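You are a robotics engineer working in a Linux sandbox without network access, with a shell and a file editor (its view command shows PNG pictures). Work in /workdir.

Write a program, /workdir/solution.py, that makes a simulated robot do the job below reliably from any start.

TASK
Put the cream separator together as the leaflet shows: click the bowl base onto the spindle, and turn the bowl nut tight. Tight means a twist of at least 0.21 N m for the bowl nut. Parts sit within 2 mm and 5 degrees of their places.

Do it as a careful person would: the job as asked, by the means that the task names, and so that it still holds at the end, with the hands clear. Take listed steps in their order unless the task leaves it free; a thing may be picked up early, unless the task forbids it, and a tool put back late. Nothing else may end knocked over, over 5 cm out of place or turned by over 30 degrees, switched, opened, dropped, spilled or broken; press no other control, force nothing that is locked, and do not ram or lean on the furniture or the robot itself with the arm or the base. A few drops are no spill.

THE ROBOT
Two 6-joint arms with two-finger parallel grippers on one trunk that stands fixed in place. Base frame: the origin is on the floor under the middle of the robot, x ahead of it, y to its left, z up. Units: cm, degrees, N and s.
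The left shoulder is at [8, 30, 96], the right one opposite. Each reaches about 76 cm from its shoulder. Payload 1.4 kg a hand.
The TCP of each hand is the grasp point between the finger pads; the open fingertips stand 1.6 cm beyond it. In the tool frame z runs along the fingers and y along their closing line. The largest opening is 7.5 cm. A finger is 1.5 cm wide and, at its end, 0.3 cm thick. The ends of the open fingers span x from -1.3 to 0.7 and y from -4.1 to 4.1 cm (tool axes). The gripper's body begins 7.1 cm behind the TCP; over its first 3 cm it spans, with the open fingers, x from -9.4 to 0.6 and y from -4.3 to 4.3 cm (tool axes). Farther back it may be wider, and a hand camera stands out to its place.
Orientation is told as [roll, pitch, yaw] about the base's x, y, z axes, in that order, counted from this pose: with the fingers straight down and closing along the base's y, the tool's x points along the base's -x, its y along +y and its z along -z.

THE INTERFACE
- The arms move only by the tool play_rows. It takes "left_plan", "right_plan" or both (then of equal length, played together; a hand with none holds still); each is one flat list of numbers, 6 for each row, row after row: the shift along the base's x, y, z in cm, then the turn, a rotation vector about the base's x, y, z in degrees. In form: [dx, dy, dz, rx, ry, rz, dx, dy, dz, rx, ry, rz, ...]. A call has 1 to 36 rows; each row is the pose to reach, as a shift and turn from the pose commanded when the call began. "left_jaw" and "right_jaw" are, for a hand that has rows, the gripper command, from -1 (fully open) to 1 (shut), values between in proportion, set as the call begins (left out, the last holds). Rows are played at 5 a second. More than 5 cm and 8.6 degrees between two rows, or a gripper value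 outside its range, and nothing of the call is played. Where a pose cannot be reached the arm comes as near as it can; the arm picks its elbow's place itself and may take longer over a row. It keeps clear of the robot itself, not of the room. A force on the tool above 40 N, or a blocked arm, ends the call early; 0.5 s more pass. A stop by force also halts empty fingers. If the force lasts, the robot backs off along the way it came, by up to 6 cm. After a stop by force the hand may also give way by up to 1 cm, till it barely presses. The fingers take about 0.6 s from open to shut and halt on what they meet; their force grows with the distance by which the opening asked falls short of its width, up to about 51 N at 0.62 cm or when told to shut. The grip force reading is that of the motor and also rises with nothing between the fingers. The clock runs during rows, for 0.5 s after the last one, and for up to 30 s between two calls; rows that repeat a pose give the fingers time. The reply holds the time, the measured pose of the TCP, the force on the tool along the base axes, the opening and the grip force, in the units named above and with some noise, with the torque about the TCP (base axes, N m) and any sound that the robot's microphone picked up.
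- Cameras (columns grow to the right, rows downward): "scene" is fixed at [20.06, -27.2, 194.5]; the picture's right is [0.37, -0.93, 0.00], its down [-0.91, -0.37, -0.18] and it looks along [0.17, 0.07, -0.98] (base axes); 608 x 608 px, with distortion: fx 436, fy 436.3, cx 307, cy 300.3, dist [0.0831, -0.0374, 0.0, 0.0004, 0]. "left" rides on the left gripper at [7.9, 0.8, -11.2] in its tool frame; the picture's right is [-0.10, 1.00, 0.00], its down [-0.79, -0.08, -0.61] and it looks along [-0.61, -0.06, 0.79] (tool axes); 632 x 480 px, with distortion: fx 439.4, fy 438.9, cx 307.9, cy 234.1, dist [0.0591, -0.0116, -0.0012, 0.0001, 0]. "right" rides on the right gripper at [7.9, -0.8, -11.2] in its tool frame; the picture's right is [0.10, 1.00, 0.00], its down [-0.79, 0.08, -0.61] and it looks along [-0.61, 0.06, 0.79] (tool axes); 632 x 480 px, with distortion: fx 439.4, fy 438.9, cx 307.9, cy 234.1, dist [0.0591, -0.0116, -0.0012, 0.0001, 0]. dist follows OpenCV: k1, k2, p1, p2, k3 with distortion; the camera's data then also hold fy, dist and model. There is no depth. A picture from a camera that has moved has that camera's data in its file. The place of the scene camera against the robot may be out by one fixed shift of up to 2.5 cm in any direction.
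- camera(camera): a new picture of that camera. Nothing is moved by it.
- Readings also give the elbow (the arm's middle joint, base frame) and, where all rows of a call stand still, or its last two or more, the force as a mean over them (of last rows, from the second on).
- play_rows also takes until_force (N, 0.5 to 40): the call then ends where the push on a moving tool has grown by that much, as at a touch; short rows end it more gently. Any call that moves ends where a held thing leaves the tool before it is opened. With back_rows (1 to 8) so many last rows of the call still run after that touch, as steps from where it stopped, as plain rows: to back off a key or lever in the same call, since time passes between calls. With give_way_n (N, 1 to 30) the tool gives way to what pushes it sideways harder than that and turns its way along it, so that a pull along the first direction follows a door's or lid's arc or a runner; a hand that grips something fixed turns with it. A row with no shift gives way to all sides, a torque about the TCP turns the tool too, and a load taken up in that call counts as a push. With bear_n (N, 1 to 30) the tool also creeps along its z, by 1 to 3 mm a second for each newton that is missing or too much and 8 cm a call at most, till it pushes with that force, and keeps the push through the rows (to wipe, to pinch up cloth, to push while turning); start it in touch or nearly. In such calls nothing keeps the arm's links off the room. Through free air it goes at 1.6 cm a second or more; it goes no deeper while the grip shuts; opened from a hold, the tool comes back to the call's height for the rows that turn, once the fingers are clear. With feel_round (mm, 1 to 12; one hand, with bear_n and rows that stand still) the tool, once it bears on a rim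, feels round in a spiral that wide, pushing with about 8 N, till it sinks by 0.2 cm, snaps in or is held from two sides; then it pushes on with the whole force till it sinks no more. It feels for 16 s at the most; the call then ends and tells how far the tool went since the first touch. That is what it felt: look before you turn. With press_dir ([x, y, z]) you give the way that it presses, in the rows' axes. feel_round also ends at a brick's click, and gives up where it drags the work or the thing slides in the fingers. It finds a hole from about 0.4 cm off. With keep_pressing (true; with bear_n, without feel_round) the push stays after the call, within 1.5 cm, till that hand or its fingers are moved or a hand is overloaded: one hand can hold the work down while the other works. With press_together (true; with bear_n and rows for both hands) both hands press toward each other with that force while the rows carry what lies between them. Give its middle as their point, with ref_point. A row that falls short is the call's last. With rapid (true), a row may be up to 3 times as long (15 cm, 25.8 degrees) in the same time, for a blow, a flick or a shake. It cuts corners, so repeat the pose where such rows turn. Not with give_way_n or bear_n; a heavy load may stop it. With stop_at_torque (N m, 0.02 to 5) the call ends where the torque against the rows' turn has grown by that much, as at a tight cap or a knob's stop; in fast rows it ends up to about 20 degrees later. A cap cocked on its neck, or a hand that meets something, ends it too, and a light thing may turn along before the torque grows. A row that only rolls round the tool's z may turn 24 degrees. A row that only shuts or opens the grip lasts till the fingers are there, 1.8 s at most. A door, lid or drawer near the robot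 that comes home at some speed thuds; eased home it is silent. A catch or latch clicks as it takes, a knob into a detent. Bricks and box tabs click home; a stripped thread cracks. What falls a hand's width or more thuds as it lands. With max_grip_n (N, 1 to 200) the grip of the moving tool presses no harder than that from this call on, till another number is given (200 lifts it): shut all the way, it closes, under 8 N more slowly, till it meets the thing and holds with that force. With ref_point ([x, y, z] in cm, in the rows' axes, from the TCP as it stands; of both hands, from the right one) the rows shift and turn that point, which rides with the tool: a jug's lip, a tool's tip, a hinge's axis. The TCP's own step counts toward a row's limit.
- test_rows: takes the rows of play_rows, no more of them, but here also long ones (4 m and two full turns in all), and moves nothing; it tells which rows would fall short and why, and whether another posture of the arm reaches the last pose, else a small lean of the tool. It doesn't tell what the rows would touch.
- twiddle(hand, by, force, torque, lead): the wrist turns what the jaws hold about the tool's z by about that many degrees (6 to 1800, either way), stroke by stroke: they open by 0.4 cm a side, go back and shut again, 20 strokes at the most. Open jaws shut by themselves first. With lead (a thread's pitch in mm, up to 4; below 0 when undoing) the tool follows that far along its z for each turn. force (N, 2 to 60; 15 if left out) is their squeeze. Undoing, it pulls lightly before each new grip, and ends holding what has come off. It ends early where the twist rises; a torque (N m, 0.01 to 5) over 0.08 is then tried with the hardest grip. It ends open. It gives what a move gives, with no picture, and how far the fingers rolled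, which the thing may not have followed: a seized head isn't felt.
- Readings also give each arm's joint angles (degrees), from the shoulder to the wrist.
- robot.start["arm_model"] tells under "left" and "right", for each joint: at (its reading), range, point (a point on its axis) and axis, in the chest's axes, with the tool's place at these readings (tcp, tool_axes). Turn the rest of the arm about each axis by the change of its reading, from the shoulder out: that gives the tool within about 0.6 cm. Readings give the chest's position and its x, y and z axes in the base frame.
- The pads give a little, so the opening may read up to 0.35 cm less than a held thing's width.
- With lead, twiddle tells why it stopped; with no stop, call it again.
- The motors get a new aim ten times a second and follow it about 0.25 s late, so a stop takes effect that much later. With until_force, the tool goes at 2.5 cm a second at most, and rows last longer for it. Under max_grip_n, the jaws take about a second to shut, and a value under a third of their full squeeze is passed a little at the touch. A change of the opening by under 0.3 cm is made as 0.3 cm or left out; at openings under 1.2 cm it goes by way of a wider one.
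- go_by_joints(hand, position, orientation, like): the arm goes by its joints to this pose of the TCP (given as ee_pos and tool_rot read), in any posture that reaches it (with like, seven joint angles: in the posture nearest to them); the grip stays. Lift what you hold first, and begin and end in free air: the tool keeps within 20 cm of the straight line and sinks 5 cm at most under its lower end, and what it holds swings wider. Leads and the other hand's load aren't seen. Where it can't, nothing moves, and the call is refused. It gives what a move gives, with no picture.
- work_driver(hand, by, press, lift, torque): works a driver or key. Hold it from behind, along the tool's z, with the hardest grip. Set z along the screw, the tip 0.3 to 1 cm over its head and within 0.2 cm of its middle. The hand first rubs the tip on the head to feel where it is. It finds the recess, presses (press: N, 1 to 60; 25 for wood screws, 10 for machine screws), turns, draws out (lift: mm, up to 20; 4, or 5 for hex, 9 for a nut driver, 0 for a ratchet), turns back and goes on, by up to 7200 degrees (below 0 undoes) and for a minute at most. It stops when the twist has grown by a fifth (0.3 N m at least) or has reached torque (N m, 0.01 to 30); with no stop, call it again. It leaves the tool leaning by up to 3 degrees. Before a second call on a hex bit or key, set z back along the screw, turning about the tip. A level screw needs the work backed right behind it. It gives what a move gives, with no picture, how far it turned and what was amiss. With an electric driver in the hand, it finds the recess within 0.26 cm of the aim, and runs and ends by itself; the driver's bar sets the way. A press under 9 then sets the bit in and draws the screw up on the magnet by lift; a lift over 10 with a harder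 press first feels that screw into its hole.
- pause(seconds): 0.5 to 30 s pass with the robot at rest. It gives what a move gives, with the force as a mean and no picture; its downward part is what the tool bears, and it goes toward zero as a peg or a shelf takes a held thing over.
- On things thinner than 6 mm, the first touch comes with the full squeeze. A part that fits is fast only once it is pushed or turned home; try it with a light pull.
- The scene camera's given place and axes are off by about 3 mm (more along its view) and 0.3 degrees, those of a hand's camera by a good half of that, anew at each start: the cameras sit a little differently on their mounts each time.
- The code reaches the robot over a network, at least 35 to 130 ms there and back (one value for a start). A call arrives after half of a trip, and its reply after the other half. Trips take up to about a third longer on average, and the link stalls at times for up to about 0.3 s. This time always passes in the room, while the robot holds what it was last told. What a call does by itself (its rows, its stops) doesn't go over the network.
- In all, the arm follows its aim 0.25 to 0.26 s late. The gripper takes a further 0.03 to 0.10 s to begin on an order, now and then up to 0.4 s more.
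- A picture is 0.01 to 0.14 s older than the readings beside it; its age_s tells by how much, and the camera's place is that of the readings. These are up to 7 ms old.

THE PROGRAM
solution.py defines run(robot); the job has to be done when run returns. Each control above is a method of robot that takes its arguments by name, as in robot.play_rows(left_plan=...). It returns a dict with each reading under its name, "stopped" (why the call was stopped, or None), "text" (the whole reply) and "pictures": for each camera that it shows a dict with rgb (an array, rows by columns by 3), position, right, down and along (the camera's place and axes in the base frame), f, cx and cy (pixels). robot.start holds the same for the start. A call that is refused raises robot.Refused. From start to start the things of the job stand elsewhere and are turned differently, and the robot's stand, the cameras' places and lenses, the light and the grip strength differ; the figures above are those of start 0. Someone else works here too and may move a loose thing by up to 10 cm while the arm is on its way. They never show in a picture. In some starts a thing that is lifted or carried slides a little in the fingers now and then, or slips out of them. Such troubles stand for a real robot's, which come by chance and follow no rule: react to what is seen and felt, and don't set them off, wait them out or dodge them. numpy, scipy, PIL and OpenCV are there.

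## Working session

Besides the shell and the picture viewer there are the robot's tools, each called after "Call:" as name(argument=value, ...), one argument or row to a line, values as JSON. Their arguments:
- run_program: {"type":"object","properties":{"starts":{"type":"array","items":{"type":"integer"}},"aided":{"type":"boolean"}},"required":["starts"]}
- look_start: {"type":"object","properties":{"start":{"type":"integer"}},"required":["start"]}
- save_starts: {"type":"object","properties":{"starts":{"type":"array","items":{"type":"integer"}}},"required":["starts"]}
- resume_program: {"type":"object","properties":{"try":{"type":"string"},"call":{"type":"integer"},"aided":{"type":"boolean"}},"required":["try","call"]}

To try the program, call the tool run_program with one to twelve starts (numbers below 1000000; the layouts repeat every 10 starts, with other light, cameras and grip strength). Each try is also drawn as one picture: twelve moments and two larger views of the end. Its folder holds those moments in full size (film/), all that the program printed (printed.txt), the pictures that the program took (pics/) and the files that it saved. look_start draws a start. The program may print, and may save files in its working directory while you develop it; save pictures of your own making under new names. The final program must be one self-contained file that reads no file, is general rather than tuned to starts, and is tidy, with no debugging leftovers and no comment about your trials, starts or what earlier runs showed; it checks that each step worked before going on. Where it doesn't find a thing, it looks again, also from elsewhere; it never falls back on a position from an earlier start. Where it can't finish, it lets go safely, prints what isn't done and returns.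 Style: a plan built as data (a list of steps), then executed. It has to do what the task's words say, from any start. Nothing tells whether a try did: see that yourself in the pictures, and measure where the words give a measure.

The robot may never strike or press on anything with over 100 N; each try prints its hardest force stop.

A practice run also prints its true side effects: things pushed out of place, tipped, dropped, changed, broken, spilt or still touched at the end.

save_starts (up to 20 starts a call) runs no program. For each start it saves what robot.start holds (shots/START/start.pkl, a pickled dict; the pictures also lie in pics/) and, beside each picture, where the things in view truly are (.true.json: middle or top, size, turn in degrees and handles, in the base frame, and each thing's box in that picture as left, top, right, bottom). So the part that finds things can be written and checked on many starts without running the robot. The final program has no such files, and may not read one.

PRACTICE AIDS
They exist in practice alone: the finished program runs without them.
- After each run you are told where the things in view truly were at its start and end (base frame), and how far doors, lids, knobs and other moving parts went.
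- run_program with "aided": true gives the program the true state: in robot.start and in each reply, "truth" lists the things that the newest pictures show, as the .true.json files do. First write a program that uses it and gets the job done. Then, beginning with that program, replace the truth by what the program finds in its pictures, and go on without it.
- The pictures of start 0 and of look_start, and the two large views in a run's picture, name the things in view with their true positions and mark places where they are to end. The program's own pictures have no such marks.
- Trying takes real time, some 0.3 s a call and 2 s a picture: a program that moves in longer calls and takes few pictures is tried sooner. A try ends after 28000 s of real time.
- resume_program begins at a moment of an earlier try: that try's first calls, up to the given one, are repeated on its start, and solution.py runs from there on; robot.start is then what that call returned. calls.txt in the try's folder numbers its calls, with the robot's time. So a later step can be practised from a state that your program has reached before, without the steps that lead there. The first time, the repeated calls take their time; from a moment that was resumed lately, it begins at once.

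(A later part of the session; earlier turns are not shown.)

```bash
cd /workdir; cat src/e_world.py
```

```text
# ---------------------------------------------------------------- what is known of the table

WORK_AREA = ((20, -85), (86, 47))
STANDING = np.diag(np.square([.4, .4, .01, .05, .05, 5]))       # the doubt of a part's pose on its level
SITTING = np.diag(np.square([.15, .15, .4, 4, 4, 4]))           # and just after it was let go
JOLT = np.array([.2, .2, .2, .3, .3, .3])                       # and that of a tool whose joints' play has shifted


class Thing:
    """A part or a stand: where the belief has it, and whether it stands there."""
    lie = LEVEL                     # its pose, counted from its place and yaw
    tint = 0.0                      # the share of it that showed its colour on its seat

    def __init__(self, belief, kind):
        self.belief, self.kind, self.shape = belief, kind, SHAPES[kind]
        self.cells = belief.add(np.zeros(4), np.zeros((4, 4)))
        self.standing, self.fitted, self.seen, self.stand = False, False, False, None
        self.miss = np.zeros(6)     # its shift and turn from its seat, as last measured
        self.failures = []          # the arm and the pitch of each grip that has failed on it

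    @property
    def place(self):
        return self.belief.mean[self.cells[:3]]

    @property
    def yaw(self):
        return self.belief.mean[self.cells[3]]

    @property
    def pose(self):
        return upright(self.place, self.yaw) @ self.lie

    @property
    def askew(self):
        return self.lie is not LEVEL

    def put(self, place, yaw, spread, like=None, lie=LEVEL):
        self.belief.set(self.cells, np.append(place, yaw), spread, like and like.cells)
        self.standing, self.lie = True, lie


class SceneCamera:
    def __init__(self, robot, belief):
        self.robot, self.belief = robot, belief
        self.given = Picture(robot.start["pictures"]["scene"]).pose
        self.cells = belief.add(np.zeros(6), np.diag(np.square([1.3, 1.3, 1.3, .25, .25, .25])))

    def camera_pose(self):
        return nudged(self.given, self.belief.mean[self.cells])

    def camera_rates(self):
        turns = np.radians(np.cross(self.camera_pose()[:3, 3], np.eye(3)))
        return np.block([[np.eye(3), np.zeros((3, 3))], [turns, np.eye(3)]])

    def snap(self):
        picture = Picture(self.robot.camera(camera="scene")["pictures"]["scene"])
        picture.pose = self.camera_pose()
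        return picture


class World:
    """The things on the table, and the cameras that tell where they are."""

    def __init__(self, robot):
        self.belief = Belief()
        self.arms = [Arm(robot, side, self.belief) for side in HANDS]
        self.scene = SceneCamera(robot, self.belief)
        self.things = []
        self.overview = None    # the scene picture from before anything was moved
        self.front = None       # the least x at which parts stood

    @property
    def drive(self):
        return next(thing for thing in self.things if thing.kind == "drive unit")

    def add(self, kind):
        self.things.append(Thing(self.belief, kind))
        return self.things[-1]

    def standing(self, kind=None):
        return [thing for thing in self.things if thing.standing and kind in (None, thing.kind)]

    def bodies(self, *but):
        """The shapes and poses of everything that stands or is held."""
        held = [(arm.load.shape, arm.pose() @ arm.hold) for arm in self.arms if arm.load and arm.load not in but]
        return held + [(thing.shape, thing.pose) for thing in self.standing() if thing not in but]

    def rates(self, camera, camera_rates, thing, pivot):
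        """How each cell of the belief shifts and turns a thing, about a pivot, before a camera."""
        rates = np.zeros((6, len(self.belief.mean)))
        rates[[0, 1, 2, 5], thing.cells] = 1
        shifts, turns = camera_rates[:, :3], camera_rates[:, 3:]
        rates[:, camera.cells] = -np.c_[shifts + np.radians(np.cross(turns, pivot)), turns].T
        return rates

    def outlines(self, picture, things):
        outlines = {}
        for thing in things:
            middle = within(picture.pose, thing.place + UP * thing.shape.height / 2)
            if middle[2] > 3 and (np.abs(middle[:2]) < 0.8 * middle[2] + thing.shape.span).all():
                outlines[thing] = picture.outline(thing.shape, thing.pose, self.bodies(thing))
        return {thing: outline for thing, outline in outlines.items() if len(outline) > 20}

    def line_up(self, picture, camera, things):
        """Moves the belief to where the things roughly show, by the largest group of matches that agree."""
        belief, camera_rates, sightings = self.belief, camera.camera_rates(), []
        for thing in things:
            middle = thing.place + UP * thing.shape.height / 2
            slopes = (picture.project(middle + 0.01 * np.eye(3)) - picture.project(middle)).T * 100
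            rates = slopes @ self.rates(camera, camera_rates, thing, middle)[:3]
            doubt = math.sqrt(np.trace(rates @ belief.cov @ rates.T))
            if doubt > 2.5 and thing.shape.radius:
                shifts, scores = picture.match([(thing.shape, thing.pose)], min(2.5 * doubt + 4, 110), self.bodies(thing))
                if scores.max() > SURE:
                    sightings.append((scores.max(), rates, shifts[scores.argmax()], 1.5 * picture.shrink_at(middle)))
        sightings.sort(key=lambda sighting: -sighting[0])
        groups = [(0, 0)]
        for seed in range(min(len(sightings), 5)):
            change, cov, worth = np.zeros(len(belief.mean)), belief.cov, 0
            for score, rates, shift, noise in [sightings[seed], *sightings[:seed], *sightings[seed + 1:]]:
                firmness = np.linalg.inv(rates @ cov @ rates.T + noise ** 2 * np.eye(2))
                miss = shift - rates @ change
                if miss @ firmness @ miss < 14:
                    gain = cov @ rates.T @ firmness
                    change, cov, worth = change + gain @ miss, cov - gain @ rates @ cov, worth + score
            groups.append((worth, change))
        belief.mean = belief.mean + max(groups, key=lambda group: group[0])[1]

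    def study(self, picture, camera, trust=1.0, rough=True):
        """Updates the belief by a picture.

        Returns, for each thing in view, the share of its outline on edges, and the share of all outlines.
        """
        belief, prior = self.belief, self.belief.mean.copy()
        picture.pose = camera.camera_pose()
        outlines = self.outlines(picture, self.standing())
        if rough:
            self.line_up(picture, camera, sorted(outlines, key=lambda thing: -len(outlines[thing]))[:10])
        for reach in (6, 4, 3, 2, 2):
            picture.pose, camera_rates = camera.camera_pose(), camera.camera_rates()
            if reach in (6, 3):
                outlines = self.outlines(picture, self.standing())
            info, draw, shares = np.zeros(belief.cov.shape), np.zeros(len(prior)), {}
            for thing, outline in outlines.items():
                own_info, own_draw, shares[thing] = picture.pull(placed(outline, thing.pose), reach, thing.place)
                if reach > 2 or shares[thing] > 0.3:
                    rates = self.rates(camera, camera_rates, thing, thing.place)
                    info, draw = info + trust * rates.T @ own_info @ rates, draw + trust * rates.T @ own_draw
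            cov = np.linalg.solve(np.eye(len(prior)) + belief.cov @ info, belief.cov)
            belief.mean = prior + cov @ (draw + info @ (belief.mean - prior))
        belief.cov = (cov + cov.T) / 2
        return shares, np.average(list(shares.values()), weights=[len(o) for o in outlines.values()]) if shares else 0

    def look(self, arm):
        """Takes and studies a hand's picture. Returns it with the shares of the things' outlines that it bears out."""
        belief = self.belief
        for thing in self.standing():
            belief.blur(thing.cells, [.004, .004, .002, .02])
        picture = arm.snap()
        before = arm.pose()  # DEV
        prior = belief.copy()
        shares, fit = self.study(picture, arm)
        if fit < 0.55 and shares:
            first, (belief.mean, belief.cov) = belief.copy(), map(np.copy, prior)
            belief.blur(arm.cells[42:48], JOLT)
            other_shares, other_fit = self.study(picture, arm)
            log("  again", fit, other_fit)  # DEV
            if other_fit > fit + 0.08:
                shares, fit = other_shares, other_fit
            else:
                belief.mean, belief.cov = first
        if fit < 0.36:
            log("  picture not matched", dev_shares(shares))  # DEV
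            (belief.mean, belief.cov), shares = prior, dict.fromkeys(shares, 0)
        picture.pose = arm.camera_pose()
        for thing in shares:
            if shares[thing] < 0.55 and thing.shape.radius and not thing.fitted and thing.kind not in ("drive unit", "peg"):
                self.follow(picture, thing, shares)
            thing.seen |= shares[thing] > 0.45
        dev_picture(self, picture); log("  look", arm.side, "jump", step_between(before, arm.pose()), dev_shares(shares))  # DEV
        return picture, shares

    def square_drive(self, pictures):
        """Tells the drive unit's yaw: roughly by its crank in the scene picture, then by its foot in the others."""
        drive, self.overview.pose = self.drive, self.scene.camera_pose()
        yaws = facing(self.overview, drive.shape, upright(drive.place)) + np.linspace(-8, 8, 65)
        sharp = sum(sharpness(picture, drive.shape.blocks[0], drive.place, yaws, self.bodies()) for picture in pictures)
        self.belief.set(drive.cells[3:], yaws[sharp.argmax()] if sharp.any() else yaws.mean(), 0.1)
        log("  drive yaw", yaws.mean(), drive.yaw)  # DEV

    def jog(self, stand):
        """Allows for a stand having been pushed a little, along with those on its board and what waits on them."""
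        group = [thing for thing in self.standing() if (thing.stand or thing).kind == stand.kind]
        middle = np.mean([thing.place for thing in group], 0)
        ways = np.zeros((len(self.belief.mean), 3))
        for thing in group:
            x, y, _ = np.radians(thing.place - middle)
            ways[thing.cells] = np.array([[1, 0, -y], [0, 1, x], [0, 0, 0], [0, 0, 1]]) * [.15, .15, .8]
        self.belief.cov += ways @ ways.T

    def follow(self, picture, thing, shares):
        """Looks for a loose thing that shows badly: close to where it was, and for a part then farther round."""
        others = self.bodies(thing)
        if len(picture.outline(thing.shape, thing.pose, others)) < 80:
            return
        pose, share = picture.measure(thing.shape, thing.pose, others, thing.place, STANDING)
        if share > max(0.55, shares[thing] + 0.15):
            step = step_between(upright(thing.place, thing.yaw), pose @ np.linalg.inv(thing.lie))
            log("  nudged", thing.kind, step, shares[thing], share)  # DEV
            for moved in filter(None, (thing, thing.stand)):
                self.belief.mean[moved.cells] += [*step[:2], 0, step[5] * (moved is thing and thing.kind in PARTS)]
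                self.belief.blur(moved.cells, [.15, .15, .01, 1.5])
            shares[thing] = share
        elif share < 0.4 and thing.kind in PARTS:
            self.spot(picture, thing, thing.place, shares)

    def taken(self, part, shares):
        """The kinds and places of the other parts, but for those that the shares cast doubt on."""
        return [(other.kind, other.place) for other in self.standing()
                if other is not part and other.kind in PARTS and shares.get(other, 1) > 0.35]

    def newcomers(self, picture, part):
        """The places, clear of the separator, where a new scene picture shows something like a part."""
        for thing in self.standing():
            if thing.fitted:
                picture.cover(carry(thing.pose, thing.shape.hull()), 3)
        picture.layers.clear()
        low, high = np.array(WORK_AREA) + [[0], [8]]
        return [place for _, place in novelties(self.overview, picture, part.shape)
                if (low < place[:2]).all() and (place[:2] < high).all()]

    def spot(self, picture, part, centre, shares):
        """Searches a hand's picture for a part round a place, and enters it where it shows well."""
        fits = [(None, 0)]
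        for level in levels_of(part.kind):
            hits = search(picture, part.kind, level, centre[:2] - 13, centre[:2] + 13)
            for _, place in open_hits(part.shape.radius, hits, self.taken(part, shares))[:2]:
                guess = upright(place, facing(picture, part.shape, upright(place)))
                others = self.bodies(part, part.stand) + group_at(part.kind, place)[1:]
                if len(picture.outline(part.shape, guess, others)) > 50:
                    fits.append(picture.measure(part.shape, guess, others, place, STANDING))
        pose, share = max(fits, key=lambda fit: fit[1])
        log("  spot", part.kind, part.place, pose is not None and pose[:3, 3], share)  # DEV
        if share > 0.58 or share > 0.42 and length(pose[:3, 3] - part.place) < 1:
            self.enter(picture, part, pose[:3, 3], 0.4)
            shares[part] = share

    def spot_askew(self, pictures, part, place):
        """Searches the hands' pictures for a part that lies anyhow near a place, and enters it where it shows well."""
        shape, others, fits = part.shape, self.bodies(part), []
        skin = shape.surface(shape.radius / 5)[:, 0]
        for guess in attitudes(pictures, shape, place)[:14]:
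            guess = guess @ upright(0 * UP, facing(pictures[0], shape, guess))
            pose, share = measure_jointly(pictures, shape, guess, others)
            gaps = clearance(spheres_at(carry(pose, skin), 0.0)[:, None], others)
            tint = np.mean([picture.tint(shape, pose, others) for picture in pictures])
            log("   askew", round(share, 2), "tint", tint, "gap", gaps.min(), (gaps < 0.05).mean(), shape.middle(pose), tilt_of(pose), bearing(pose[:, 2]))  # DEV
            if -0.5 < gaps.min() < 1 and (gaps < 0.05).mean() < 0.5:
                fits.append((pose, share * min(1, 0.6 + tint)))
        pose, share = max(fits, key=lambda fit: fit[1], default=(None, 0))
        log("  spot askew", part.kind, place, share, pose is not None and (shape.middle(pose), tilt_of(pose), bearing(pose[:, 2])), (DEV.get("truth") or {}).get(part.kind))  # DEV
        if share > 0.5:
            part.put(pose[:3, 3], 0, [.25, .25, .1, 2], lie=frame(pose[:3, :3], 0 * UP))
            part.stand, part.seen = None, True

    def enter(self, picture, part, place, spread):
        """Takes a part, and the stand that it waits on, into the belief where a picture shows it."""
        part.put(place, facing(picture, part.shape, upright(place)), [spread, spread, .03, 4])
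        kind, height = STANDS.get(part.kind, (None, 0))
        if kind and place[2] > TABLE + height / 2:
            foot = place - UP * height
            known = [stand for stand in self.standing(kind) if length(stand.place - foot) < 3]
            part.stand = known[0] if known else part.stand or self.add(kind)
            yaw = 0 if SHAPES[kind].radius else facing(picture, SHAPES[kind], upright(foot))
            part.stand.put(foot, yaw, [.06, .06, .03, 4], part)
        else:
            part.stand = None

    def lift_for(self, part, pose):
        """How far a part at a pose has to rise to be well above all that lies under or within it."""
        middle, lowest = part.shape.middle(pose), carry(pose, part.shape.hull())[:, 2].min()
        return max(other.place[2] + other.shape.height + 1 - lowest if length((other.place - middle)[:2])
                   < max(part.shape.radius, other.shape.radius) else 0 for other in self.standing() if other is not part)
```

```bash
cd /workdir; cat src/a_geometry.py src/b_shapes.py
```

```text
"""Puts the cream separator together.

The parts are found in the scene picture and measured in the hands' pictures by their outlines.
The same pictures teach a filter how far each arm's readings are off. Units: cm, degrees, N.
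"""
import itertools
import math
from contextlib import suppress
from dataclasses import dataclass, replace

import cv2
import numpy as np
from scipy.spatial.transform import Rotation

TABLE = 74.0
UP = np.array([0.0, 0.0, 1.0])
LEVEL = np.eye(4)
FINGERS_DOWN = np.diag([-1.0, 1.0, -1.0])
HANDS = ("right", "left")


class Trouble(Exception):
    """A step that did not work."""


# ---------------------------------------------------------------- geometry

def spin(vector):
    """The rotation matrices of rotation vectors in degrees."""
    x, y, z = np.moveaxis(np.radians(np.asarray(vector, float)), -1, 0)
    angle = np.sqrt(x * x + y * y + z * z)[..., None, None] + 1e-12
    zero = np.zeros_like(x)
    cross = np.stack([zero, -z, y, z, zero, -x, -y, x, zero], -1).reshape(x.shape + (3, 3)) / angle
    return np.eye(3) + np.sin(angle) * cross + (1 - np.cos(angle)) * (cross @ cross)


def frame(axes, place):
    """Poses as 4 x 4 matrices."""
    axes, place = np.asarray(axes, float), np.asarray(place, float)
    pose = np.zeros(np.broadcast_shapes(axes.shape[:-2], place.shape[:-1]) + (4, 4))
    pose[..., :3, :3], pose[..., :3, 3], pose[..., 3, 3] = axes, place, 1
    return pose


def upright(place, yaw=0.0):
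    return frame(spin(np.multiply.outer(yaw, UP)), place)


def pitched(place, yaw, pitch):
    """A tool pose whose fingers lean forward from straight down and close along a level line."""
    return upright(place, yaw) @ frame(spin(np.multiply.outer(pitch, [0, -1, 0])) @ FINGERS_DOWN, 0 * UP)


def raised(pose, height):
    return frame(pose[..., :3, :3], pose[..., :3, 3] + np.multiply.outer(height, UP))


def nudged(pose, step):
    """The pose after a shift and a turn about its own origin, both in base axes."""
    return frame(spin(step[..., 3:]) @ pose[..., :3, :3], pose[..., :3, 3] + step[..., :3])


def swayed(pose, pivot, steps):
    """The pose after shifts and turns about a pivot."""
    joint = frame(np.eye(3), pivot)
    return nudged(joint, np.array(steps, float)) @ np.linalg.inv(joint) @ pose


def step_between(start, end):
    turn = end[..., :3, :3] @ np.swapaxes(start[..., :3, :3], -1, -2)
    shift = end[..., :3, 3] - start[..., :3, 3]
    vector = Rotation.from_matrix(turn.reshape(-1, 3, 3)).as_rotvec(degrees=True)
    return np.concatenate([shift, vector.reshape(shift.shape)], -1)


def carry(pose, points):
    """Points of the pose's frame in the frame outside it."""
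    return points @ np.swapaxes(pose[..., :3, :3], -1, -2) + (
        pose[:3, 3] if pose.ndim == 2 else pose[..., None, :3, 3])


def within(pose, points):
    return (points - pose[:3, 3]) @ pose[:3, :3]


def squared_up(axes):
    u, _, v = np.linalg.svd(np.array(axes, float).T)
    return u @ v


def wrap(angle):
    return (angle + 180) % 360 - 180


def bearing(vector):
    return math.degrees(math.atan2(vector[1], vector[0]))


def tilt_of(pose):
    return np.degrees(np.arccos(np.clip(pose[..., 2, 2], -1, 1)))


def length(vector):
    return np.linalg.norm(vector, axis=-1)


# ---------------------------------------------------------------- the parts' shapes

@dataclass
class Block:
    """A box on a turned body, by its extents in the body's frame. Only a sharp one's edges are looked for."""
    x: tuple
    y: tuple
    z: tuple
    colour: str
    sharp: bool = True

    def __post_init__(self):
        self.low, self.high = np.array([self.x, self.y, self.z], float).T

    def corners(self, height):
        return np.array([[self.x[i], self.y[j], height] for i, j in ((0, 0), (1, 0), (1, 1), (0, 1))])

    def edges(self):
        """The ends of each edge and the direction that it is seen from."""
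        foot, top = map(self.corners, self.z)
        for i in range(4 if self.sharp else 0):
            yield top[i - 1], top[i], UP
            side = np.cross(foot[i] - foot[i - 1], UP)
            yield foot[i - 1], foot[i], side / length(side)

    def clearance(self, points):
        beyond = np.maximum(self.low - points, points - self.high)
        return length(np.maximum(beyond, 0)) + np.minimum(beyond.max(-1), 0)

    def hides(self, points, eye):
        way = eye - points + 1e-9
        ends = np.array([(self.low - points) / way, (self.high - points) / way])
        return np.maximum(ends.min(0).max(-1), 1e-4) < np.minimum(ends.max(0).min(-1), 1)


class Shape:
    """A turned body. Its section is a list of corners (radius, height), counter-clockwise."""

    def __init__(self, colour, section, blocks=()):
        self.colour, self.blocks = colour, blocks
        self.corners = np.array(section, float).reshape(-1, 2)
        self.sides = np.roll(self.corners, -1, 0) - self.corners
        self.normals = self.sides[:, ::-1] * [1, -1] / length(self.sides)[:, None]
        self.radius, self.height = self.corners.max(0, initial=0)
        self.height = max([self.height] + [block.z[1] for block in blocks])
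        self.span = max([self.radius] + [length(block.corners(0)).max() for block in blocks])
        self.ring = len(self.corners) == 4      # and so the same either way up

    def hides(self, points, eye):
        """Which points the body hides from the eye; all in its own frame."""
        hidden = np.zeros(len(points), bool)
        middle, way = UP * self.height / 2, eye - points
        share = np.clip(((middle - points) * way).sum(1) / (way * way).sum(1), 0, 1)
        near = length(points + share[:, None] * way - middle) < math.hypot(self.span, self.height / 2)
        if near.any():
            hidden[near] = self._crosses(points[near], way[near])
            for block in self.blocks:
                hidden[near] |= block.hides(points[near], eye)
        return hidden

    def _crosses(self, points, way):
        (r, z), (dr, dz) = self.corners.T, self.sides.T
        flat = np.abs(dz) < 1e-3
        slope = dr / np.where(flat, 1, dz)
        pp, pw, ww = ((a[:, :2] * b[:, :2]).sum(1)[:, None] for a, b in ((points, points), (points, way), (way, way)))
        height, climb = points[:, 2:], way[:, 2:] + 1e-9
        r0, r1 = r + slope * (height - z), slope * climb
        a, b, c = ww - r1 * r1 + 1e-9, pw - r0 * r1, pp - r0 * r0
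        root = np.sqrt(np.maximum(b * b - a * c, 0))
        hit = np.zeros(a.shape, bool)
        for t in ((-b - root) / a, (-b + root) / a):
            rise = height + t * climb - z
            hit |= ~flat & (root > 0) & (t > 1e-4) & (t < 1) & (rise * (rise - dz) < 0)
        t = (z - height) / climb
        out = np.sqrt(np.maximum(pp + 2 * t * pw + t * t * ww, 0)) - r
        return (hit | flat & (t > 1e-4) & (t < 1) & (out * (out - dr) < 0)).any(1)

    def outline(self, eye, gap, section=True, blocks=True):
        """Points a gap apart on the edges that the eye sees: place, tangent and the way out of the body."""
        rows = [np.zeros((0, 3, 3))]
        reach, toward = math.hypot(*eye[:2]) + 1e-6, math.atan2(eye[1], eye[0])
        for i, ((r, z), side, normal) in enumerate(zip(self.corners, self.sides, self.normals) if section else ()):
            if r > 0:
                angles = toward + np.linspace(0, 2 * math.pi, int(np.clip(2 * math.pi * r / gap, 10, 160)), False)
                out = normal + self.normals[i - 1]
                round_about = turned([1, 0], angles + math.pi / 2)
                rows.append(np.stack([turned([r, z], angles), round_about, turned(out / length(out), angles)], 1))
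            count = int(length(side) / gap)
            grazing = (r - normal[1] * (eye[2] - z) / max(normal[0], 1e-6)) / reach
            if normal[0] > 0.1 and abs(grazing) < 0.98 and count:
                places = [r, z] + np.outer((np.arange(count) + 0.5) / count, side)
                for angle in toward + np.array([1, -1]) * math.acos(grazing):
                    angles = np.full(count, angle)
                    rows.append(np.stack([turned(v, angles) for v in (places, side / length(side), normal)], 1))
        for block in self.blocks if blocks else ():
            for start, end, out in block.edges():
                count = int(length(end - start) / gap)
                places = start + np.outer((np.arange(count) + 0.5) / max(count, 1), end - start)
                rows.append(np.stack(np.broadcast_arrays(places, (end - start) / length(end - start), out), 1))
        rows = np.concatenate(rows)
        return rows[~self.hides(rows[:, 0] + 0.04 * rows[:, 2], eye)]

    def surface(self, gap):
        """Points a gap apart all over the turned body, and their normals."""
        rows = [np.zeros((0, 2, 3))]
        for corner, side, normal in zip(self.corners, self.sides, self.normals):
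            rings = math.ceil(length(side) / gap)
            for ring in range(rings):
                place = corner + side * (ring + 0.5) / rings
                count = round(2 * math.pi * place[0] * length(side) / rings / gap ** 2)
                angles = 2.4 * len(rows) + np.linspace(0, 2 * math.pi, count, False)
                rows.append(np.stack([turned(place, angles), turned(normal, angles)], 1))
        return np.concatenate(rows)

    def hull(self):
        """Points that stand for the body where it must keep clear of others."""
        angles = np.linspace(0, 2 * math.pi, 16, False)
        tips = [block.corners(z) * [share, 1, 1] for block in self.blocks for z in block.z for share in (1, .8)]
        return np.concatenate([turned(corner, angles) for corner in self.corners] + tips)

    def middle(self, pose):
        return carry(pose, UP * self.height / 2)

    def tipping(self):
        """The lean from which the body no longer falls back onto its foot."""
        foot = self.corners[self.corners[:, 1] == 0, 0].max()
        return math.degrees(math.atan2(foot, self.surface(0.2)[:, 0, 2].mean()))

    def clearance(self, points):
        """How far points of its own frame are from the body; below 0 inside it."""
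        gaps = np.full(points.shape[:-1], np.inf)
        if len(self.corners):
            offsets = np.stack([length(points[..., :2]), points[..., 2]], -1)[..., None, :] - self.corners
            share = np.clip((offsets * self.sides).sum(-1) / (self.sides ** 2).sum(-1), 0, 1)
            gaps = length(offsets - share[..., None] * self.sides).min(-1)
            level = offsets[..., 1] / (self.sides[:, 1] + 1e-9)
            crossings = ((level >= 0) & (level < 1) & (offsets[..., 0] < level * self.sides[:, 0])).sum(-1)
            gaps = np.where(crossings % 2, -gaps, gaps)
        for block in self.blocks:
            gaps = np.minimum(gaps, block.clearance(points))
        return gaps


def turned(section_points, angles):
    """Points or directions (radius, height) of a section, turned about the axis by angles in radians."""
    r, z = np.moveaxis(np.asarray(section_points, float), -1, 0)
    return np.stack(np.broadcast_arrays(r * np.cos(angles), r * np.sin(angles), z), -1)


def spheres_at(points, radii):
    """Spheres as x, y, z and radius."""
    return np.concatenate([points, np.broadcast_to(radii, points.shape[:-1])[..., None]], -1)


def clearance(spheres, bodies):
    """How far each set of spheres keeps from the table and the bodies."""
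    points, radii = spheres[..., :3], spheres[..., 3]
    gaps = points[..., 2] - TABLE
    for shape, pose in bodies:
        margin = radii + 3 + shape.height * length(pose[:2, 2])
        near = points[..., 2] - pose[2, 3] < shape.height + margin
        near &= np.hypot(points[..., 0] - pose[0, 3], points[..., 1] - pose[1, 3]) < shape.span + margin
        if near.any():
            gaps[near] = np.minimum(gaps[near], shape.clearance(within(pose, points[near])))
    return (gaps - radii).min(-1)


def channel(end, half, colour):
    """A spout's channel: two walls and a floor."""
    walls = [Block((5.3, end), sides, (.6, 1.72), colour) for sides in ((-half, .1 - half), (half - .1, half))]
    return walls + [Block((5.3, end), (-half, half), (.61, .7), colour, False)]


SHAPES = {
    "drive unit": Shape("red", [(0, .78), (4.37, .78), (4.37, 7.02), (5.59, 7.02), (5.59, 7.8), (4.57, 7.8),
                                (4.57, 8.16), (4.3, 8.45), (4.2, 8.45), (4.2, 7.8), (.98, 7.8), (.98, 8.15),
                                (.47, 8.15), (.47, 9.3), (.3, 9.53), (0, 9.53)],
                        [Block((-5.37, 5.37), (-6.14, 6.14), (0, .76), "red"),
                         Block((4.4, 8.8), (-.8, .8), (1, 6.5), "steel", False),
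                         Block((8.8, 14), (-1, 1), (1, 3), "wood", False)]),
    "bowl base": Shape("steel", [(0, 0), (3.18, 0), (3.18, .74), (2.55, .74), (2.55, 1.65), (.8, 1.65), (.8, 9.5),
                                 (.64, 9.72), (0, 9.72)]),
    "bowl seal": Shape("red", [(2.75, 0), (3.14, 0), (3.14, .39), (2.75, .39)]),
    "milk distributor": Shape("brass", [(.85, 0), (2.48, 0), (2.48, .3), (1.5, 1.39), (1.18, 1.39), (1.18, 5.2),
                                        (1.02, 5.4), (.85, 5.4)]),
    "cone disc": Shape("steel", [(2.3, 0), (2.48, 0), (2.48, .3), (1.55, 1.33), (1.25, 1.33), (1.25, 1.1)]),
    "top disc": Shape("blue", [(2.3, 0), (2.48, 0), (2.48, .3), (1.54, 1.25), (1.54, 3), (1.24, 3), (1.24, 1.1)]),
    "bowl hood": Shape("steel", [(2.77, 0), (3.13, 0), (3.13, 4.18), (1.99, 5.31), (1.99, 7.2), (.85, 7.2),
                                 (.85, 6.8), (1.66, 6.8), (1.66, 5.2), (2.77, 3.9)]),
    "bowl nut": Shape("brass", [(.83, 0), (1.59, 0), (1.59, 1.24), (.83, 1.24)]),
    "bowl guard": Shape("red", [(4.68, 0), (5.04, 0), (5.04, 5.4), (4.68, 5.4)]),
    "skim spout": Shape("steel", [(4.2, 0), (4.55, 0), (4.55, .47), (5.47, .47), (5.47, 2.43), (5.19, 2.43),
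                                  (5.19, .8), (3.85, .8), (2.85, 1.84), (2.49, 1.84), (3.5, .78), (3.5, .47),
                                  (4.2, .47)],
                        channel(10.9, 1.03, "steel")),
    "cream spout": Shape("brass", [(4.75, 0), (5.05, 0), (5.05, .47), (5.47, .47), (5.47, 2.41), (5.2, 2.41),
                                   (5.2, .8), (2.75, .8), (2.55, 1.82), (2.2, 1.82), (2.36, .49), (4.75, .47)],
                         channel(9.6, .72, "brass")),
    "float chamber": Shape("steel", [(0, 0), (5.03, 0), (5.03, .47), (5.5, .47), (5.5, .72), (2.58, 1.39),
                                     (2.58, 1.65), (3.15, 1.65), (3.15, 4.47), (2.9, 4.47), (2.9, 1.95), (0, 1.95)]),
    "milk float": Shape("white", [(0, 0), (2.59, 0), (2.59, .7), (.7, .92), (.7, 2.04), (0, 2.04)]),
    "milk tank": Shape("steel", [(0, 0), (2.75, 0), (2.75, .59), (3.6, .59), (6.9, 3.4), (6.9, 6.54), (6.48, 6.54),
                                 (6.48, 3.5), (3.4, .94), (1.08, .94), (1.08, 2.48), (.82, 2.48), (.66, 2.28),
                                 (.66, .94), (0, .94)]),
    "tank stopper": Shape("black", [(0, 0), (.58, 0), (.58, 6.53), (1.11, 6.53), (1.11, 7.7), (.9, 7.89), (0, 7.89)]),
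    "holder": Shape("wood", [(0, 0), (2.39, 0), (2.39, .67), (1.39, .67), (1.39, 2.93), (.7, 2.93), (.7, .67),
                             (0, .67)]),
    "peg": Shape("wood", [(0, 1.01), (1.49, 1.01), (1.49, 3.03), (1.14, 3.03), (1.14, 3.4), (0, 3.4)],
                 [Block((-4.2, 4.2), (-4.2, 4.2), (0, .9), "wood", False)]),
    "seal stand": Shape("wood", [], [Block((-2.96, 2.96), (-3.76, 3.76), (0, .77), "wood"),
                                     Block((-.68, .68), (-3.78, 3.78), (.77, 1.98), "wood")]),
}

TRUNK = Shape("white", [(0, 0), (16.5, 0), (16.5, 30), (0, 30)])
PARTS = [kind for kind, shape in SHAPES.items() if shape.colour != "wood"]
# What a part waits on, and how high above the table its foot is then.
STANDS = {"bowl seal": ("seal stand", 2.0), "cone disc": ("peg", 2.1), "top disc": ("peg", 2.1),
          "tank stopper": ("holder", .67)}


def levels_of(kind):
    """The heights at which a loose part's foot can be: on its stand, if it has one, and on the table."""
    return [TABLE + STANDS[kind][1], TABLE] if kind in STANDS else [TABLE]
```

```bash
cd /workdir; cat src/c_picture.py
```

```text
# ---------------------------------------------------------------- pictures

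# Each colour as log(red / green), log(blue / green) and log(brightness / the table's), then their spreads.
COLOURS = {
    "table": (-.17, -.035, -.1, .05, .05, .45),
    "steel": (.01, -.01, .3, .07, .07, .6),
    "white": (.01, -.03, .8, .05, .05, .3),
    "black": (.02, -.02, -.7, .10, .10, .3),
    "red": (.85, -.13, -.1, .26, .10, .5),
    "brass": (.25, -.85, -.1, .15, .32, .6),
    "wood": (.23, -.27, .3, .07, .08, .4),
    "blue": (-.35, .4, 0, .17, .12, .5),
}
WAYS = 8
SURE = 0.3


def slopes_of(rgb, blur):
    soft = 8 * np.sqrt(cv2.GaussianBlur(rgb.astype(np.float32), (0, 0), blur) + 6)
    return [cv2.Sobel(soft, cv2.CV_32F, dx, 1 - dx, scale=1 / 8) for dx in (1, 0)]


class Picture:
    """A picture with its lens, its camera's pose and the pixels that the robot does not cover."""

    def __init__(self, shot):
        self.rgb = shot["rgb"]
        self.size = np.array(self.rgb.shape[1::-1])
        self.focal = np.array([shot["f"], shot.get("fy", shot["f"])])
        self.centre = np.array([shot["cx"], shot["cy"]])
        self.lens = np.array(shot.get("dist", np.zeros(5)), float)
        self.pose = frame(squared_up([shot["right"], shot["down"], shot["along"]]), shot["position"])
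        self.free = np.ones(self.rgb.shape[:2], np.uint8)
        self.slopes = slopes_of(self.rgb, 0.7)
        self.layers = {}

    @property
    def eye(self):
        return self.pose[:3, 3]

    def depth(self, points):
        return (points - self.eye) @ self.pose[:3, 2]

    def scale(self, point):
        """Pixels to the centimetre at a point."""
        return self.focal[0] / max(length(point - self.eye), 5)

    def project(self, points):
        local = within(self.pose, points)
        x, y = (np.clip(local[..., i] / np.maximum(local[..., 2], 1e-3), -1.4, 1.4) for i in (0, 1))
        k1, k2, p1, p2, k3 = self.lens
        r = x * x + y * y
        grow = 1 + np.minimum(r, 1.5) * k1 + np.minimum(r, 1.5) ** 2 * (k2 + np.minimum(r, 1.5) * k3)
        return self.centre + self.focal * np.stack([x * grow + 2 * p1 * x * y + p2 * (r + 2 * x * x),
                                                    y * grow + p1 * (r + 2 * y * y) + 2 * p2 * x * y], -1)

    def at_height(self, pixels, height):
        """The points of a level plane that the pixels show."""
        matrix = np.array([[self.focal[0], 0, self.centre[0]], [0, self.focal[1], self.centre[1]], [0, 0, 1]])
        flat = cv2.undistortPoints(np.array(pixels, float).reshape(-1, 1, 2), matrix, self.lens).reshape(-1, 2)
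        rays = np.c_[flat, np.ones(len(flat))] @ self.pose[:3, :3].T
        return self.eye + rays * ((height - self.eye[2]) / np.minimum(rays[:, 2:], -1e-3))

    def cover(self, points, margin):
        """Marks what lies behind the hull of the points as unseen."""
        hull = cv2.convexHull(np.round(self.project(points)).astype(np.int32))
        cv2.fillConvexPoly(self.free, hull, 0)
        cv2.polylines(self.free, [hull], True, 0, 2 * margin)

    def shows(self, pixels):
        cell = np.round(pixels).astype(int)
        kept = np.clip(cell, 3, self.size - 4)
        return (cell == kept).all(-1) & (self.free[kept[..., 1], kept[..., 0]] > 0)

    def across(self, points, tangents):
        """Where edge points show, and the directions across the edges there."""
        pixels = self.project(points)
        along = self.project(points + 0.01 * tangents) - pixels
        return pixels, along[:, ::-1] * [1, -1] / (length(along)[:, None] + 1e-12)

    def nearest_edges(self, pixels, normals, reach):
        """How far along each normal a clear edge lies, and how clear it is."""
        steps = np.arange(-reach - 0.5, reach + 0.6, 0.5)
        line = pixels[:, None] + steps[:, None] * normals[:, None]
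        total = 0
        for aside in (-1.5, 0, 1.5):
            spots = (line + aside * (normals[:, ::-1] * [-1, 1])[:, None]).astype(np.float32)
            for slope, share in zip(self.slopes, normals.T):
                total = total + cv2.remap(slope, spots, None, cv2.INTER_LINEAR) * share[:, None, None]
        strength = np.sqrt((total ** 2).mean(2)) / 3 * self.shows(line)
        before, here, after = strength[:, :-2], strength[:, 1:-1], strength[:, 2:]
        merit = (here >= before) & (here > after) & (before > 0) & (after > 0)
        merit = merit * np.minimum(here, 6 + 0.15 * here) * np.exp(-(steps[1:-1] / reach) ** 2)
        best = np.arange(len(pixels)), merit.argmax(1)
        bend = np.minimum(before[best] - 2 * here[best] + after[best], -1e-6)
        fine = np.clip(0.25 * (before[best] - after[best]) / bend, -0.3, 0.3)
        return steps[1:-1][best[1]] + fine, here[best] * (merit[best] > 0)

    def outline(self, shape, pose, others):
        """The points of a shape's outline, in its own frame, that this picture should show."""
        local = shape.outline(within(pose, self.eye), 4 / self.scale(pose[:3, 3]))
        points, _, out = np.moveaxis(placed(local, pose), 1, 0)
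        seen = self.shows(self.project(points)) & (self.depth(points) > 4)
        seen[seen] = in_sight((points + 0.04 * out)[seen], self.eye, others)
        return local[seen]

    def pull(self, outline, reach, pivot):
        """Matches outline points to the picture's edges.

        Returns the normal equations for a shift and turn of the points about the pivot, and the
        share of them that lie on an edge.
        """
        points, slack = outline[:, 0], max(1.0, self.scale(outline[:, 0].mean(0)) / 22)
        reach *= slack
        pixels, normals = self.across(points, outline[:, 1])
        miss, strength = self.nearest_edges(pixels, normals, reach)
        rates = np.stack([((self.project(points + 0.01 * e) - pixels) * normals).sum(1) * 100 for e in np.eye(3)], 1)
        rates = np.c_[rates, np.radians(np.cross(points - pivot, rates))]
        weight = np.clip((strength - 0.8) / 3, 0, 1) / (1 + (miss / (0.3 * reach)) ** 2) ** 2
        weight *= 0.4 / (1 + weight.sum() / 60) / slack ** 2
        on_edge = (np.abs(miss) < slack) & (strength > 1.2)
        return rates.T @ (rates * weight[:, None]), rates.T @ (weight * miss), on_edge.mean()

    def measure(self, shape, guess, others, pivot, spread, floor=-math.inf):
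        """Fits a shape's pose above a floor, from a guess with a covariance of shift and turn about the pivot.

        Returns the pose and the share of its outline that lies on edges; what the fit hides counts as missed.
        """
        expected = 0.9 * len(self.outline(shape, guess, others))
        joint = frame(np.eye(3), pivot)
        hung, firmness = np.linalg.inv(joint) @ guess, np.linalg.inv(spread)
        middle = shape.middle(guess)
        shifts, scores = self.match([(shape, guess)], 3 * math.sqrt(spread.diagonal()[:3].max()) * self.scale(middle), others)
        slid = self.pose[:3, :2] @ shifts[scores.argmax()] * self.depth(middle) / self.focal[0]
        fits = []
        for shift, reaches in ((np.zeros(3), (5, 4, 3, 2, 2)), (slid, (9, 7, 5, 4, 3, 2, 2))):
            moved, share = nudged(joint, np.append(shift, np.zeros(3))), 0
            for reach in reaches:
                outline = placed(self.outline(shape, moved @ hung, others), moved @ hung)
                if len(outline) < 12:
                    share = 0
                    break
                info, draw, share = self.pull(outline, reach, moved[:3, 3])
                moved = nudged(moved, np.linalg.solve(info + firmness, draw - firmness @ step_between(joint, moved)))
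            pose = moved @ hung
            fits.append((pose, share * min(1, len(outline) / max(expected, 1)) * (pose[2, 3] > floor)))
        return max(fits, key=lambda fit: fit[1])

    def best_fit(self, shape, guesses, enough, *terms):
        """Measures a shape from the first guess and, unless that share is enough, from the others too."""
        fits = [self.measure(shape, guesses[0], *terms)]
        if fits[0][1] < enough:
            fits += [self.measure(shape, guess, *terms) for guess in guesses[1:]]
        return max(fits, key=lambda fit: fit[1] + 0.04 * (fit is fits[0]))

    def tones(self, rgb):
        """Log colour ratios and brightness, balanced by the table's green."""
        def logs(values):
            r, g, b = np.moveaxis(np.log(values.astype(np.float32) + 4), -1, 0)
            return np.stack([r - g, b - g, np.maximum(r, g) / 2 + g / 2], -1)

        sample = cv2.blur(self.rgb, (5, 5))[::4, ::4][self.free[::4, ::4] > 0]
        sample = logs(sample[sample[:, 1] > 25])
        sample = sample[sample[:, 1] < 0.12]
        green = sample[sample[:, 0] < np.percentile(sample[:, 0], 8) + 0.06]
        return logs(rgb) - (np.median(green, 0) - [*COLOURS["table"][:2], 0]).astype(np.float32)

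    def layer(self, shrink):
        """Maps of a shrunken picture: edge evidence by direction, the odds of each colour, what is seen."""
        if shrink not in self.layers:
            def small(image):
                how = cv2.INTER_AREA if shrink >= 1 else cv2.INTER_CUBIC
                return np.maximum(cv2.resize(image, None, fx=1 / shrink, fy=1 / shrink, interpolation=how), 0)

            rgb = small(self.rgb.astype(np.float32))
            maps = self.layers[shrink] = np.ones((WAYS + len(COLOURS) + 1, *rgb.shape[:2]), np.float32)
            edges, odds = maps[:WAYS], maps[WAYS:-1]
            gx, gy = slopes_of(rgb, 0.6)
            for edge, angle in zip(edges, np.arange(WAYS) * math.pi / WAYS):
                edge[:] = np.tanh(np.sqrt(np.square(gx * math.cos(angle) + gy * math.sin(angle)).mean(2)) / 4)
            for edge, crosswise in zip(edges, edges[WAYS // 2:]):
                edge[:] = cv2.GaussianBlur(edge - crosswise, (0, 0), 0.5)
                crosswise[:] = -edge
            tones = self.tones(cv2.GaussianBlur(rgb, (0, 0), 0.6))
            for odd, colour in zip(odds, np.float32(list(COLOURS.values()))):
                odd[:] = np.exp(-0.5 * np.square((tones - colour[:3]) / colour[3:]).sum(-1))
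            odds /= odds.sum(0) / 2 + 0.01
            np.minimum(odds, 1, out=odds)
            maps *= small(self.free.astype(np.float32)) > 0.9
        return self.layers[shrink]

    def match(self, members, radius, others=(), grain=8):
        """Slides the look of some shapes, given with their poses, over the picture by up to a radius in pixels.

        Returns the shifts and a score of up to 1 for each.
        """
        place = members[0][1][:3, 3]
        shrink = self.shrink_at(place, grain)
        maps = self.layer(shrink)
        span = math.ceil(radius / shrink)
        shifts = np.stack(np.meshgrid(*[np.arange(-span, span + 1)] * 2), -1).reshape(-1, 2)

        def share(pixels, planes):
            cells = np.round((pixels + 0.5) / shrink - 0.5).astype(int)
            total, seen = np.zeros((2, 2 * span + 1, 2 * span + 1), np.float32)
            for (x, y), plane in zip(cells - span, planes):
                x0, y0 = max(x, 0), max(y, 0)
                x1, y1 = min(x + 2 * span + 1, maps.shape[2]), min(y + 2 * span + 1, maps.shape[1])
                if x0 < x1 and y0 < y1:
                    total[y0 - y:y1 - y, x0 - x:x1 - x] += maps[plane, y0:y1, x0:x1]
                    seen[y0 - y:y1 - y, x0 - x:x1 - x] += maps[-1, y0:y1, x0:x1]
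            return (total / np.maximum(seen, 0.5 * len(cells) + 8)).ravel()

        edges, skin, planes, about = look_of(members, others, self.eye, 2.5 * shrink / self.scale(place))
        edge = share(self.project(edges[:, 0]), self.ways(edges))
        own = plane_of(members[0][0].colour)
        colour = share(self.project(skin), planes) - 0.5 * share(self.project(about), [own] * len(about))
        return shifts * shrink, np.sqrt(np.maximum(edge, 0) * np.maximum(colour, 0))

    def glance(self, points, planes, shrink):
        """The values of a layer's maps where the points show."""
        maps = self.layer(shrink)
        cells = np.round((self.project(points) + 0.5) / shrink - 0.5).astype(int)
        kept = np.clip(cells, 0, np.array(maps.shape[:0:-1]) - 1)
        return maps[planes, kept[..., 1], kept[..., 0]] * (cells == kept).all(-1)

    def tint(self, shape, pose, others):
        """The share of a shape's skin that shows its colour."""
        _, skin, planes, _ = look_of([(shape, pose)], others, self.eye, 1)
        return self.glance(skin, planes, 1).sum() / max(self.shows(self.project(skin)).sum(), 1)

    def shrink_at(self, place, grain=8):
        """The layer that has about so many pixels to the centimetre at a place."""
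        return 2.0 ** round(math.log2(max(self.scale(place) / grain, 0.5)))

    def ways(self, outline):
        """The maps that hold the edges of an outline."""
        normals = self.across(outline[:, 0], outline[:, 1])[1]
        return np.round(np.arctan2(normals[:, 1], normals[:, 0]) / math.pi * WAYS).astype(int) % WAYS


def plane_of(colour):
    return WAYS + list(COLOURS).index(colour)


def placed(outline, pose):
    outline = outline @ pose[:3, :3].T
    outline[:, 0] += pose[:3, 3]
    return outline


def in_sight(points, eye, bodies):
    """Which points none of the bodies, each a shape and its pose, hides from the eye."""
    seen = np.ones(len(points), bool)
    for shape, pose in bodies:
        seen[seen] = ~shape.hides(within(pose, points[seen]), within(pose, eye))
    return seen


def look_of(members, others, eye, gap):
    """The outline of a group of shapes, points on its skin with their colours' maps, and points beside it."""
    def unhidden(points):
        return in_sight(points, eye, [*members, *others])

    edges, skin, planes = [], [], []
    for shape, pose in members:
        outline = placed(shape.outline(within(pose, eye), gap, blocks=False), pose)
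        edges.append(outline[unhidden(outline[:, 0] + 0.04 * outline[:, 2])])
        points, normals = np.moveaxis(shape.surface(max(shape.radius / 8, 0.3)) @ pose[:3, :3].T, 1, 0)
        points = points + pose[:3, 3] + 0.04 * normals
        facing = (normals * (eye - points)).sum(1) / length(eye - points)
        points = points[(facing > np.arange(len(points)) * 0.618 % 1) & unhidden(points)]
        skin.append(points)
        planes += [plane_of(shape.colour)] * len(points)
    shape, pose = members[0]
    angles = np.linspace(0, 2 * math.pi, 24, False)
    hole = shape.corners[:, 0].min() - 0.7
    rings = [(shape.radius + 0.8, 0), (shape.radius + 0.8, shape.height / 2)] + [(hole, 0)] * int(hole > 1)
    about = carry(pose, np.concatenate([turned(ring, angles) for ring in rings]))
    return np.concatenate(edges), np.concatenate(skin), planes, about[unhidden(about)]


def group_at(kind, place):
    """The shapes seen where a part waits: itself and its stand, if that is round."""
    members = [(SHAPES[kind], upright(place))]
    stand, height = STANDS.get(kind, (None, 0))
    if stand and SHAPES[stand].radius and abs(place[2] - TABLE - height) < 0.5:
        members.append((SHAPES[stand], upright(place - UP * height)))
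    return members


def search(picture, kind, height, low, high):
    """Where a kind of part may stand between two corners of a level: (score, place), best first."""
    shape = SHAPES[kind]
    tile = min(length(np.append((np.array(low) + high) / 2, height) - picture.eye) / 8, 12)
    lift = UP * shape.height / 2
    corners = tile / 2 * np.array([[1, 1, 0], [1, -1, 0], [-1, 1, 0], [-1, -1, 0]])
    probes = np.array([[x, y, 0] for x, y in itertools.product(np.arange(-1, 1.01, 0.04), repeat=2)])
    found = []
    for x, y in itertools.product(*(np.arange(a + tile / 2, b + tile / 2, tile) for a, b in zip(low, high))):
        place = np.array([x, y, height])
        about = place + lift + probes * (tile / 2 + shape.radius)
        tint = picture.glance(about, plane_of(shape.colour), picture.shrink_at(place))
        if picture.depth(place) < 8 or tint.mean() * (tile + 2 * shape.radius) ** 2 < 0.35 * shape.radius ** 2:
            continue
        pixel = picture.project(place + lift)
        radius = min(np.abs(picture.project(place + lift + corners) - pixel).max(), 100)
        shifts, scores = picture.match(group_at(kind, place), radius)
        places = picture.at_height(pixel + shifts, height + lift[2]) - lift
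        scores = scores * (np.abs(places - place).max(1) < 0.55 * tile)
        while scores.max() > 0.25:
            best = scores.argmax()
            found.append((float(scores[best]), places[best]))
            scores = scores * (length(places - places[best]) > 2.5)
    return distinct(found)


def novelties(before, after, shape):
    """Where something of a shape's colour has come onto the table between two pictures: (score, place), best first."""
    change = cv2.GaussianBlur(np.sqrt(after.rgb + np.float32(6)) - np.sqrt(before.rgb + np.float32(6)), (0, 0), 0.8)
    own, table, wood = (after.layer(1)[plane_of(colour)] for colour in (shape.colour, "table", "wood"))
    novel = np.clip(length(change - np.median(change, (0, 1))) - 0.5, 0, 1) * after.free
    novel *= np.maximum(own, 0.3 * (1 - np.maximum(table, wood)))
    novel = cv2.GaussianBlur(novel, (0, 0), 0.6 * max(shape.radius, 1.5) * after.scale(UP * TABLE))
    rows, columns = np.nonzero((novel == cv2.dilate(novel, np.ones((15, 15)))) & (novel > 0.08))
    places = after.at_height(np.c_[columns, rows], TABLE + 2) - 2 * UP if len(rows) else []
    return distinct(zip(novel[rows, columns], places))


def attitudes(pictures, shape, place):
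    """The poses near a place, and not below it, at which a shape turned any way matches all pictures: best first."""
    steps = np.arange(-4.5, 4.6, 0.3)
    shifts = np.array(list(itertools.product(steps, steps, np.arange(-1.5, 3, 0.3))))
    grain, hull, found = min(16 / math.hypot(shape.radius, shape.height / 2), 8), shape.hull(), []
    for i, level in enumerate(np.linspace(1, -1, 200)[:100 if shape.ring else None]):
        axes = spin(UP * 137.5 * i) @ spin([0, math.degrees(math.acos(level)), 0])
        pose = frame(axes, place + [*-axes[:2, 2] * shape.height / 2, 1.3 - (hull @ axes[2]).min()])
        middle, total = shape.middle(pose), 0
        for picture in pictures:
            moves, scores = picture.match([(shape, pose)], 6 * picture.scale(middle), grain=grain)
            side = math.isqrt(len(scores))
            cells = (picture.project(middle + shifts) - picture.project(middle) - moves[0]) / (moves[1, 0] - moves[0, 0])
            total += cv2.remap(scores.reshape(side, side), np.float32(cells[None]), None, cv2.INTER_LINEAR)[0]
        found.append((total.max(), frame(axes, pose[:3, 3] + shifts[total.argmax()])))
    return [pose for _, pose in sorted(found, key=lambda hit: -hit[0])]


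def measure_jointly(pictures, shape, pose, others):
    """Fits a shape's pose to several pictures. Returns it with the share of its outline that lies on edges."""
    firmness = np.diag(1 / np.square([.5, .5, .5, 8, 8, 8]))
    for reach in (12, 9, 7, 5, 4, 3, 2, 2):
        outlines = [(picture, placed(picture.outline(shape, pose, others), pose)) for picture in pictures]
        pulls = [picture.pull(outline, reach, shape.middle(pose)) for picture, outline in outlines if len(outline) > 30]
        if len(pulls) < 2:
            return pose, 0
        info, draw, share = (np.mean(terms, 0) for terms in zip(*pulls))
        pose = swayed(pose, shape.middle(pose), np.linalg.solve(info + firmness / len(pulls), draw))
    return pose, share


def distinct(hits):
    """The hits that have no better one close by, best first."""
    kept = []
    for hit in sorted(hits, key=lambda hit: -hit[0]):
        if all(length(hit[1] - other[1]) > 2.5 for other in kept):
            kept.append(hit)
    return kept


def open_hits(radius, hits, taken):
    """The good hits for a part of some radius at places that no other part, given by its kind and place, takes up."""
    return [hit for hit in hits if hit[0] > SURE and all(
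        length((hit[1] - place)[:2]) > 0.8 * (radius + SHAPES[kind].radius) for kind, place in taken)]


def share_out(wanted, hits):
    """Gives each wanted kind its best place, the clearest cases first: a list of kinds and places."""
    wanted, given = list(wanted), []

    def lead(kind):
        scores = [score for score, _ in open_hits(SHAPES[kind].radius, hits[kind], given)] + [SURE] * 9
        return scores[0] - scores[wanted.count(kind)]

    while wanted:
        kind = max(wanted, key=lead)
        wanted.remove(kind)
        given += [(kind, place) for _, place in open_hits(SHAPES[kind].radius, hits[kind], given)[:1]]
    return given


def facing(picture, shape, start, span=180):
    """The turn about its axis, within a span to either side of a pose, at which a shape's blocks best fit the picture."""
    def fit(turn):
        pose, total = start @ upright(0 * UP, turn), 0
        eye = within(pose, picture.eye)
        for block in shape.blocks:
            top = np.array([[x, y, block.z[1] + 0.05] for x in np.linspace(*block.x, 9)[1:-1]
                            for y in np.linspace(*block.y, 7)[1:-1]])
            top = carry(pose, top[~shape.hides(top, eye)])
            total += picture.glance(top, plane_of(block.colour), shrink).sum() / (len(top) + 3)
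        edges = placed(shape.outline(eye, 0.4, section=False), pose)
        return total + picture.glance(edges[:, 0], picture.ways(edges), shrink).sum() / (len(edges) + 3)

    shrink = picture.shrink_at(start[:3, 3])
    return max(np.arange(-span, span, 2.0), key=fit) if shape.blocks else 0


def sharpness(picture, block, place, yaws, others):
    """How closely a picture's edges run along the top edges of a block, for each of its yaws."""
    corners, soft = block.corners(block.z[1]), np.sqrt(picture.rgb.astype(np.float32) + 6)
    total = np.zeros(len(yaws))
    for start, end in zip(corners, np.roll(corners, 1, 0)):
        across = np.outer(np.linspace(-0.9, 0.9, 45), np.cross(UP, end - start) / length(end - start))
        strip = start + np.linspace(0.1, 0.9, 40)[:, None, None] * (end - start) + across
        probes = carry(upright(place, yaws.mean()), strip[:, ::11].reshape(-1, 3)) + 0.05 * UP
        seen = (picture.shows(picture.project(probes)) & in_sight(probes, picture.eye, others)).reshape(40, -1).all(1)
        for i, yaw in enumerate(yaws if seen.sum() > 11 else ()):
            pixels = picture.project(carry(upright(place, yaw), strip[seen].reshape(-1, 3))).astype(np.float32)
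            profile = cv2.remap(soft, pixels.reshape(-1, 45, 2), None, cv2.INTER_LINEAR).sum(0)
            total[i] += np.square(np.diff(profile, axis=0)).sum()
    return total
```

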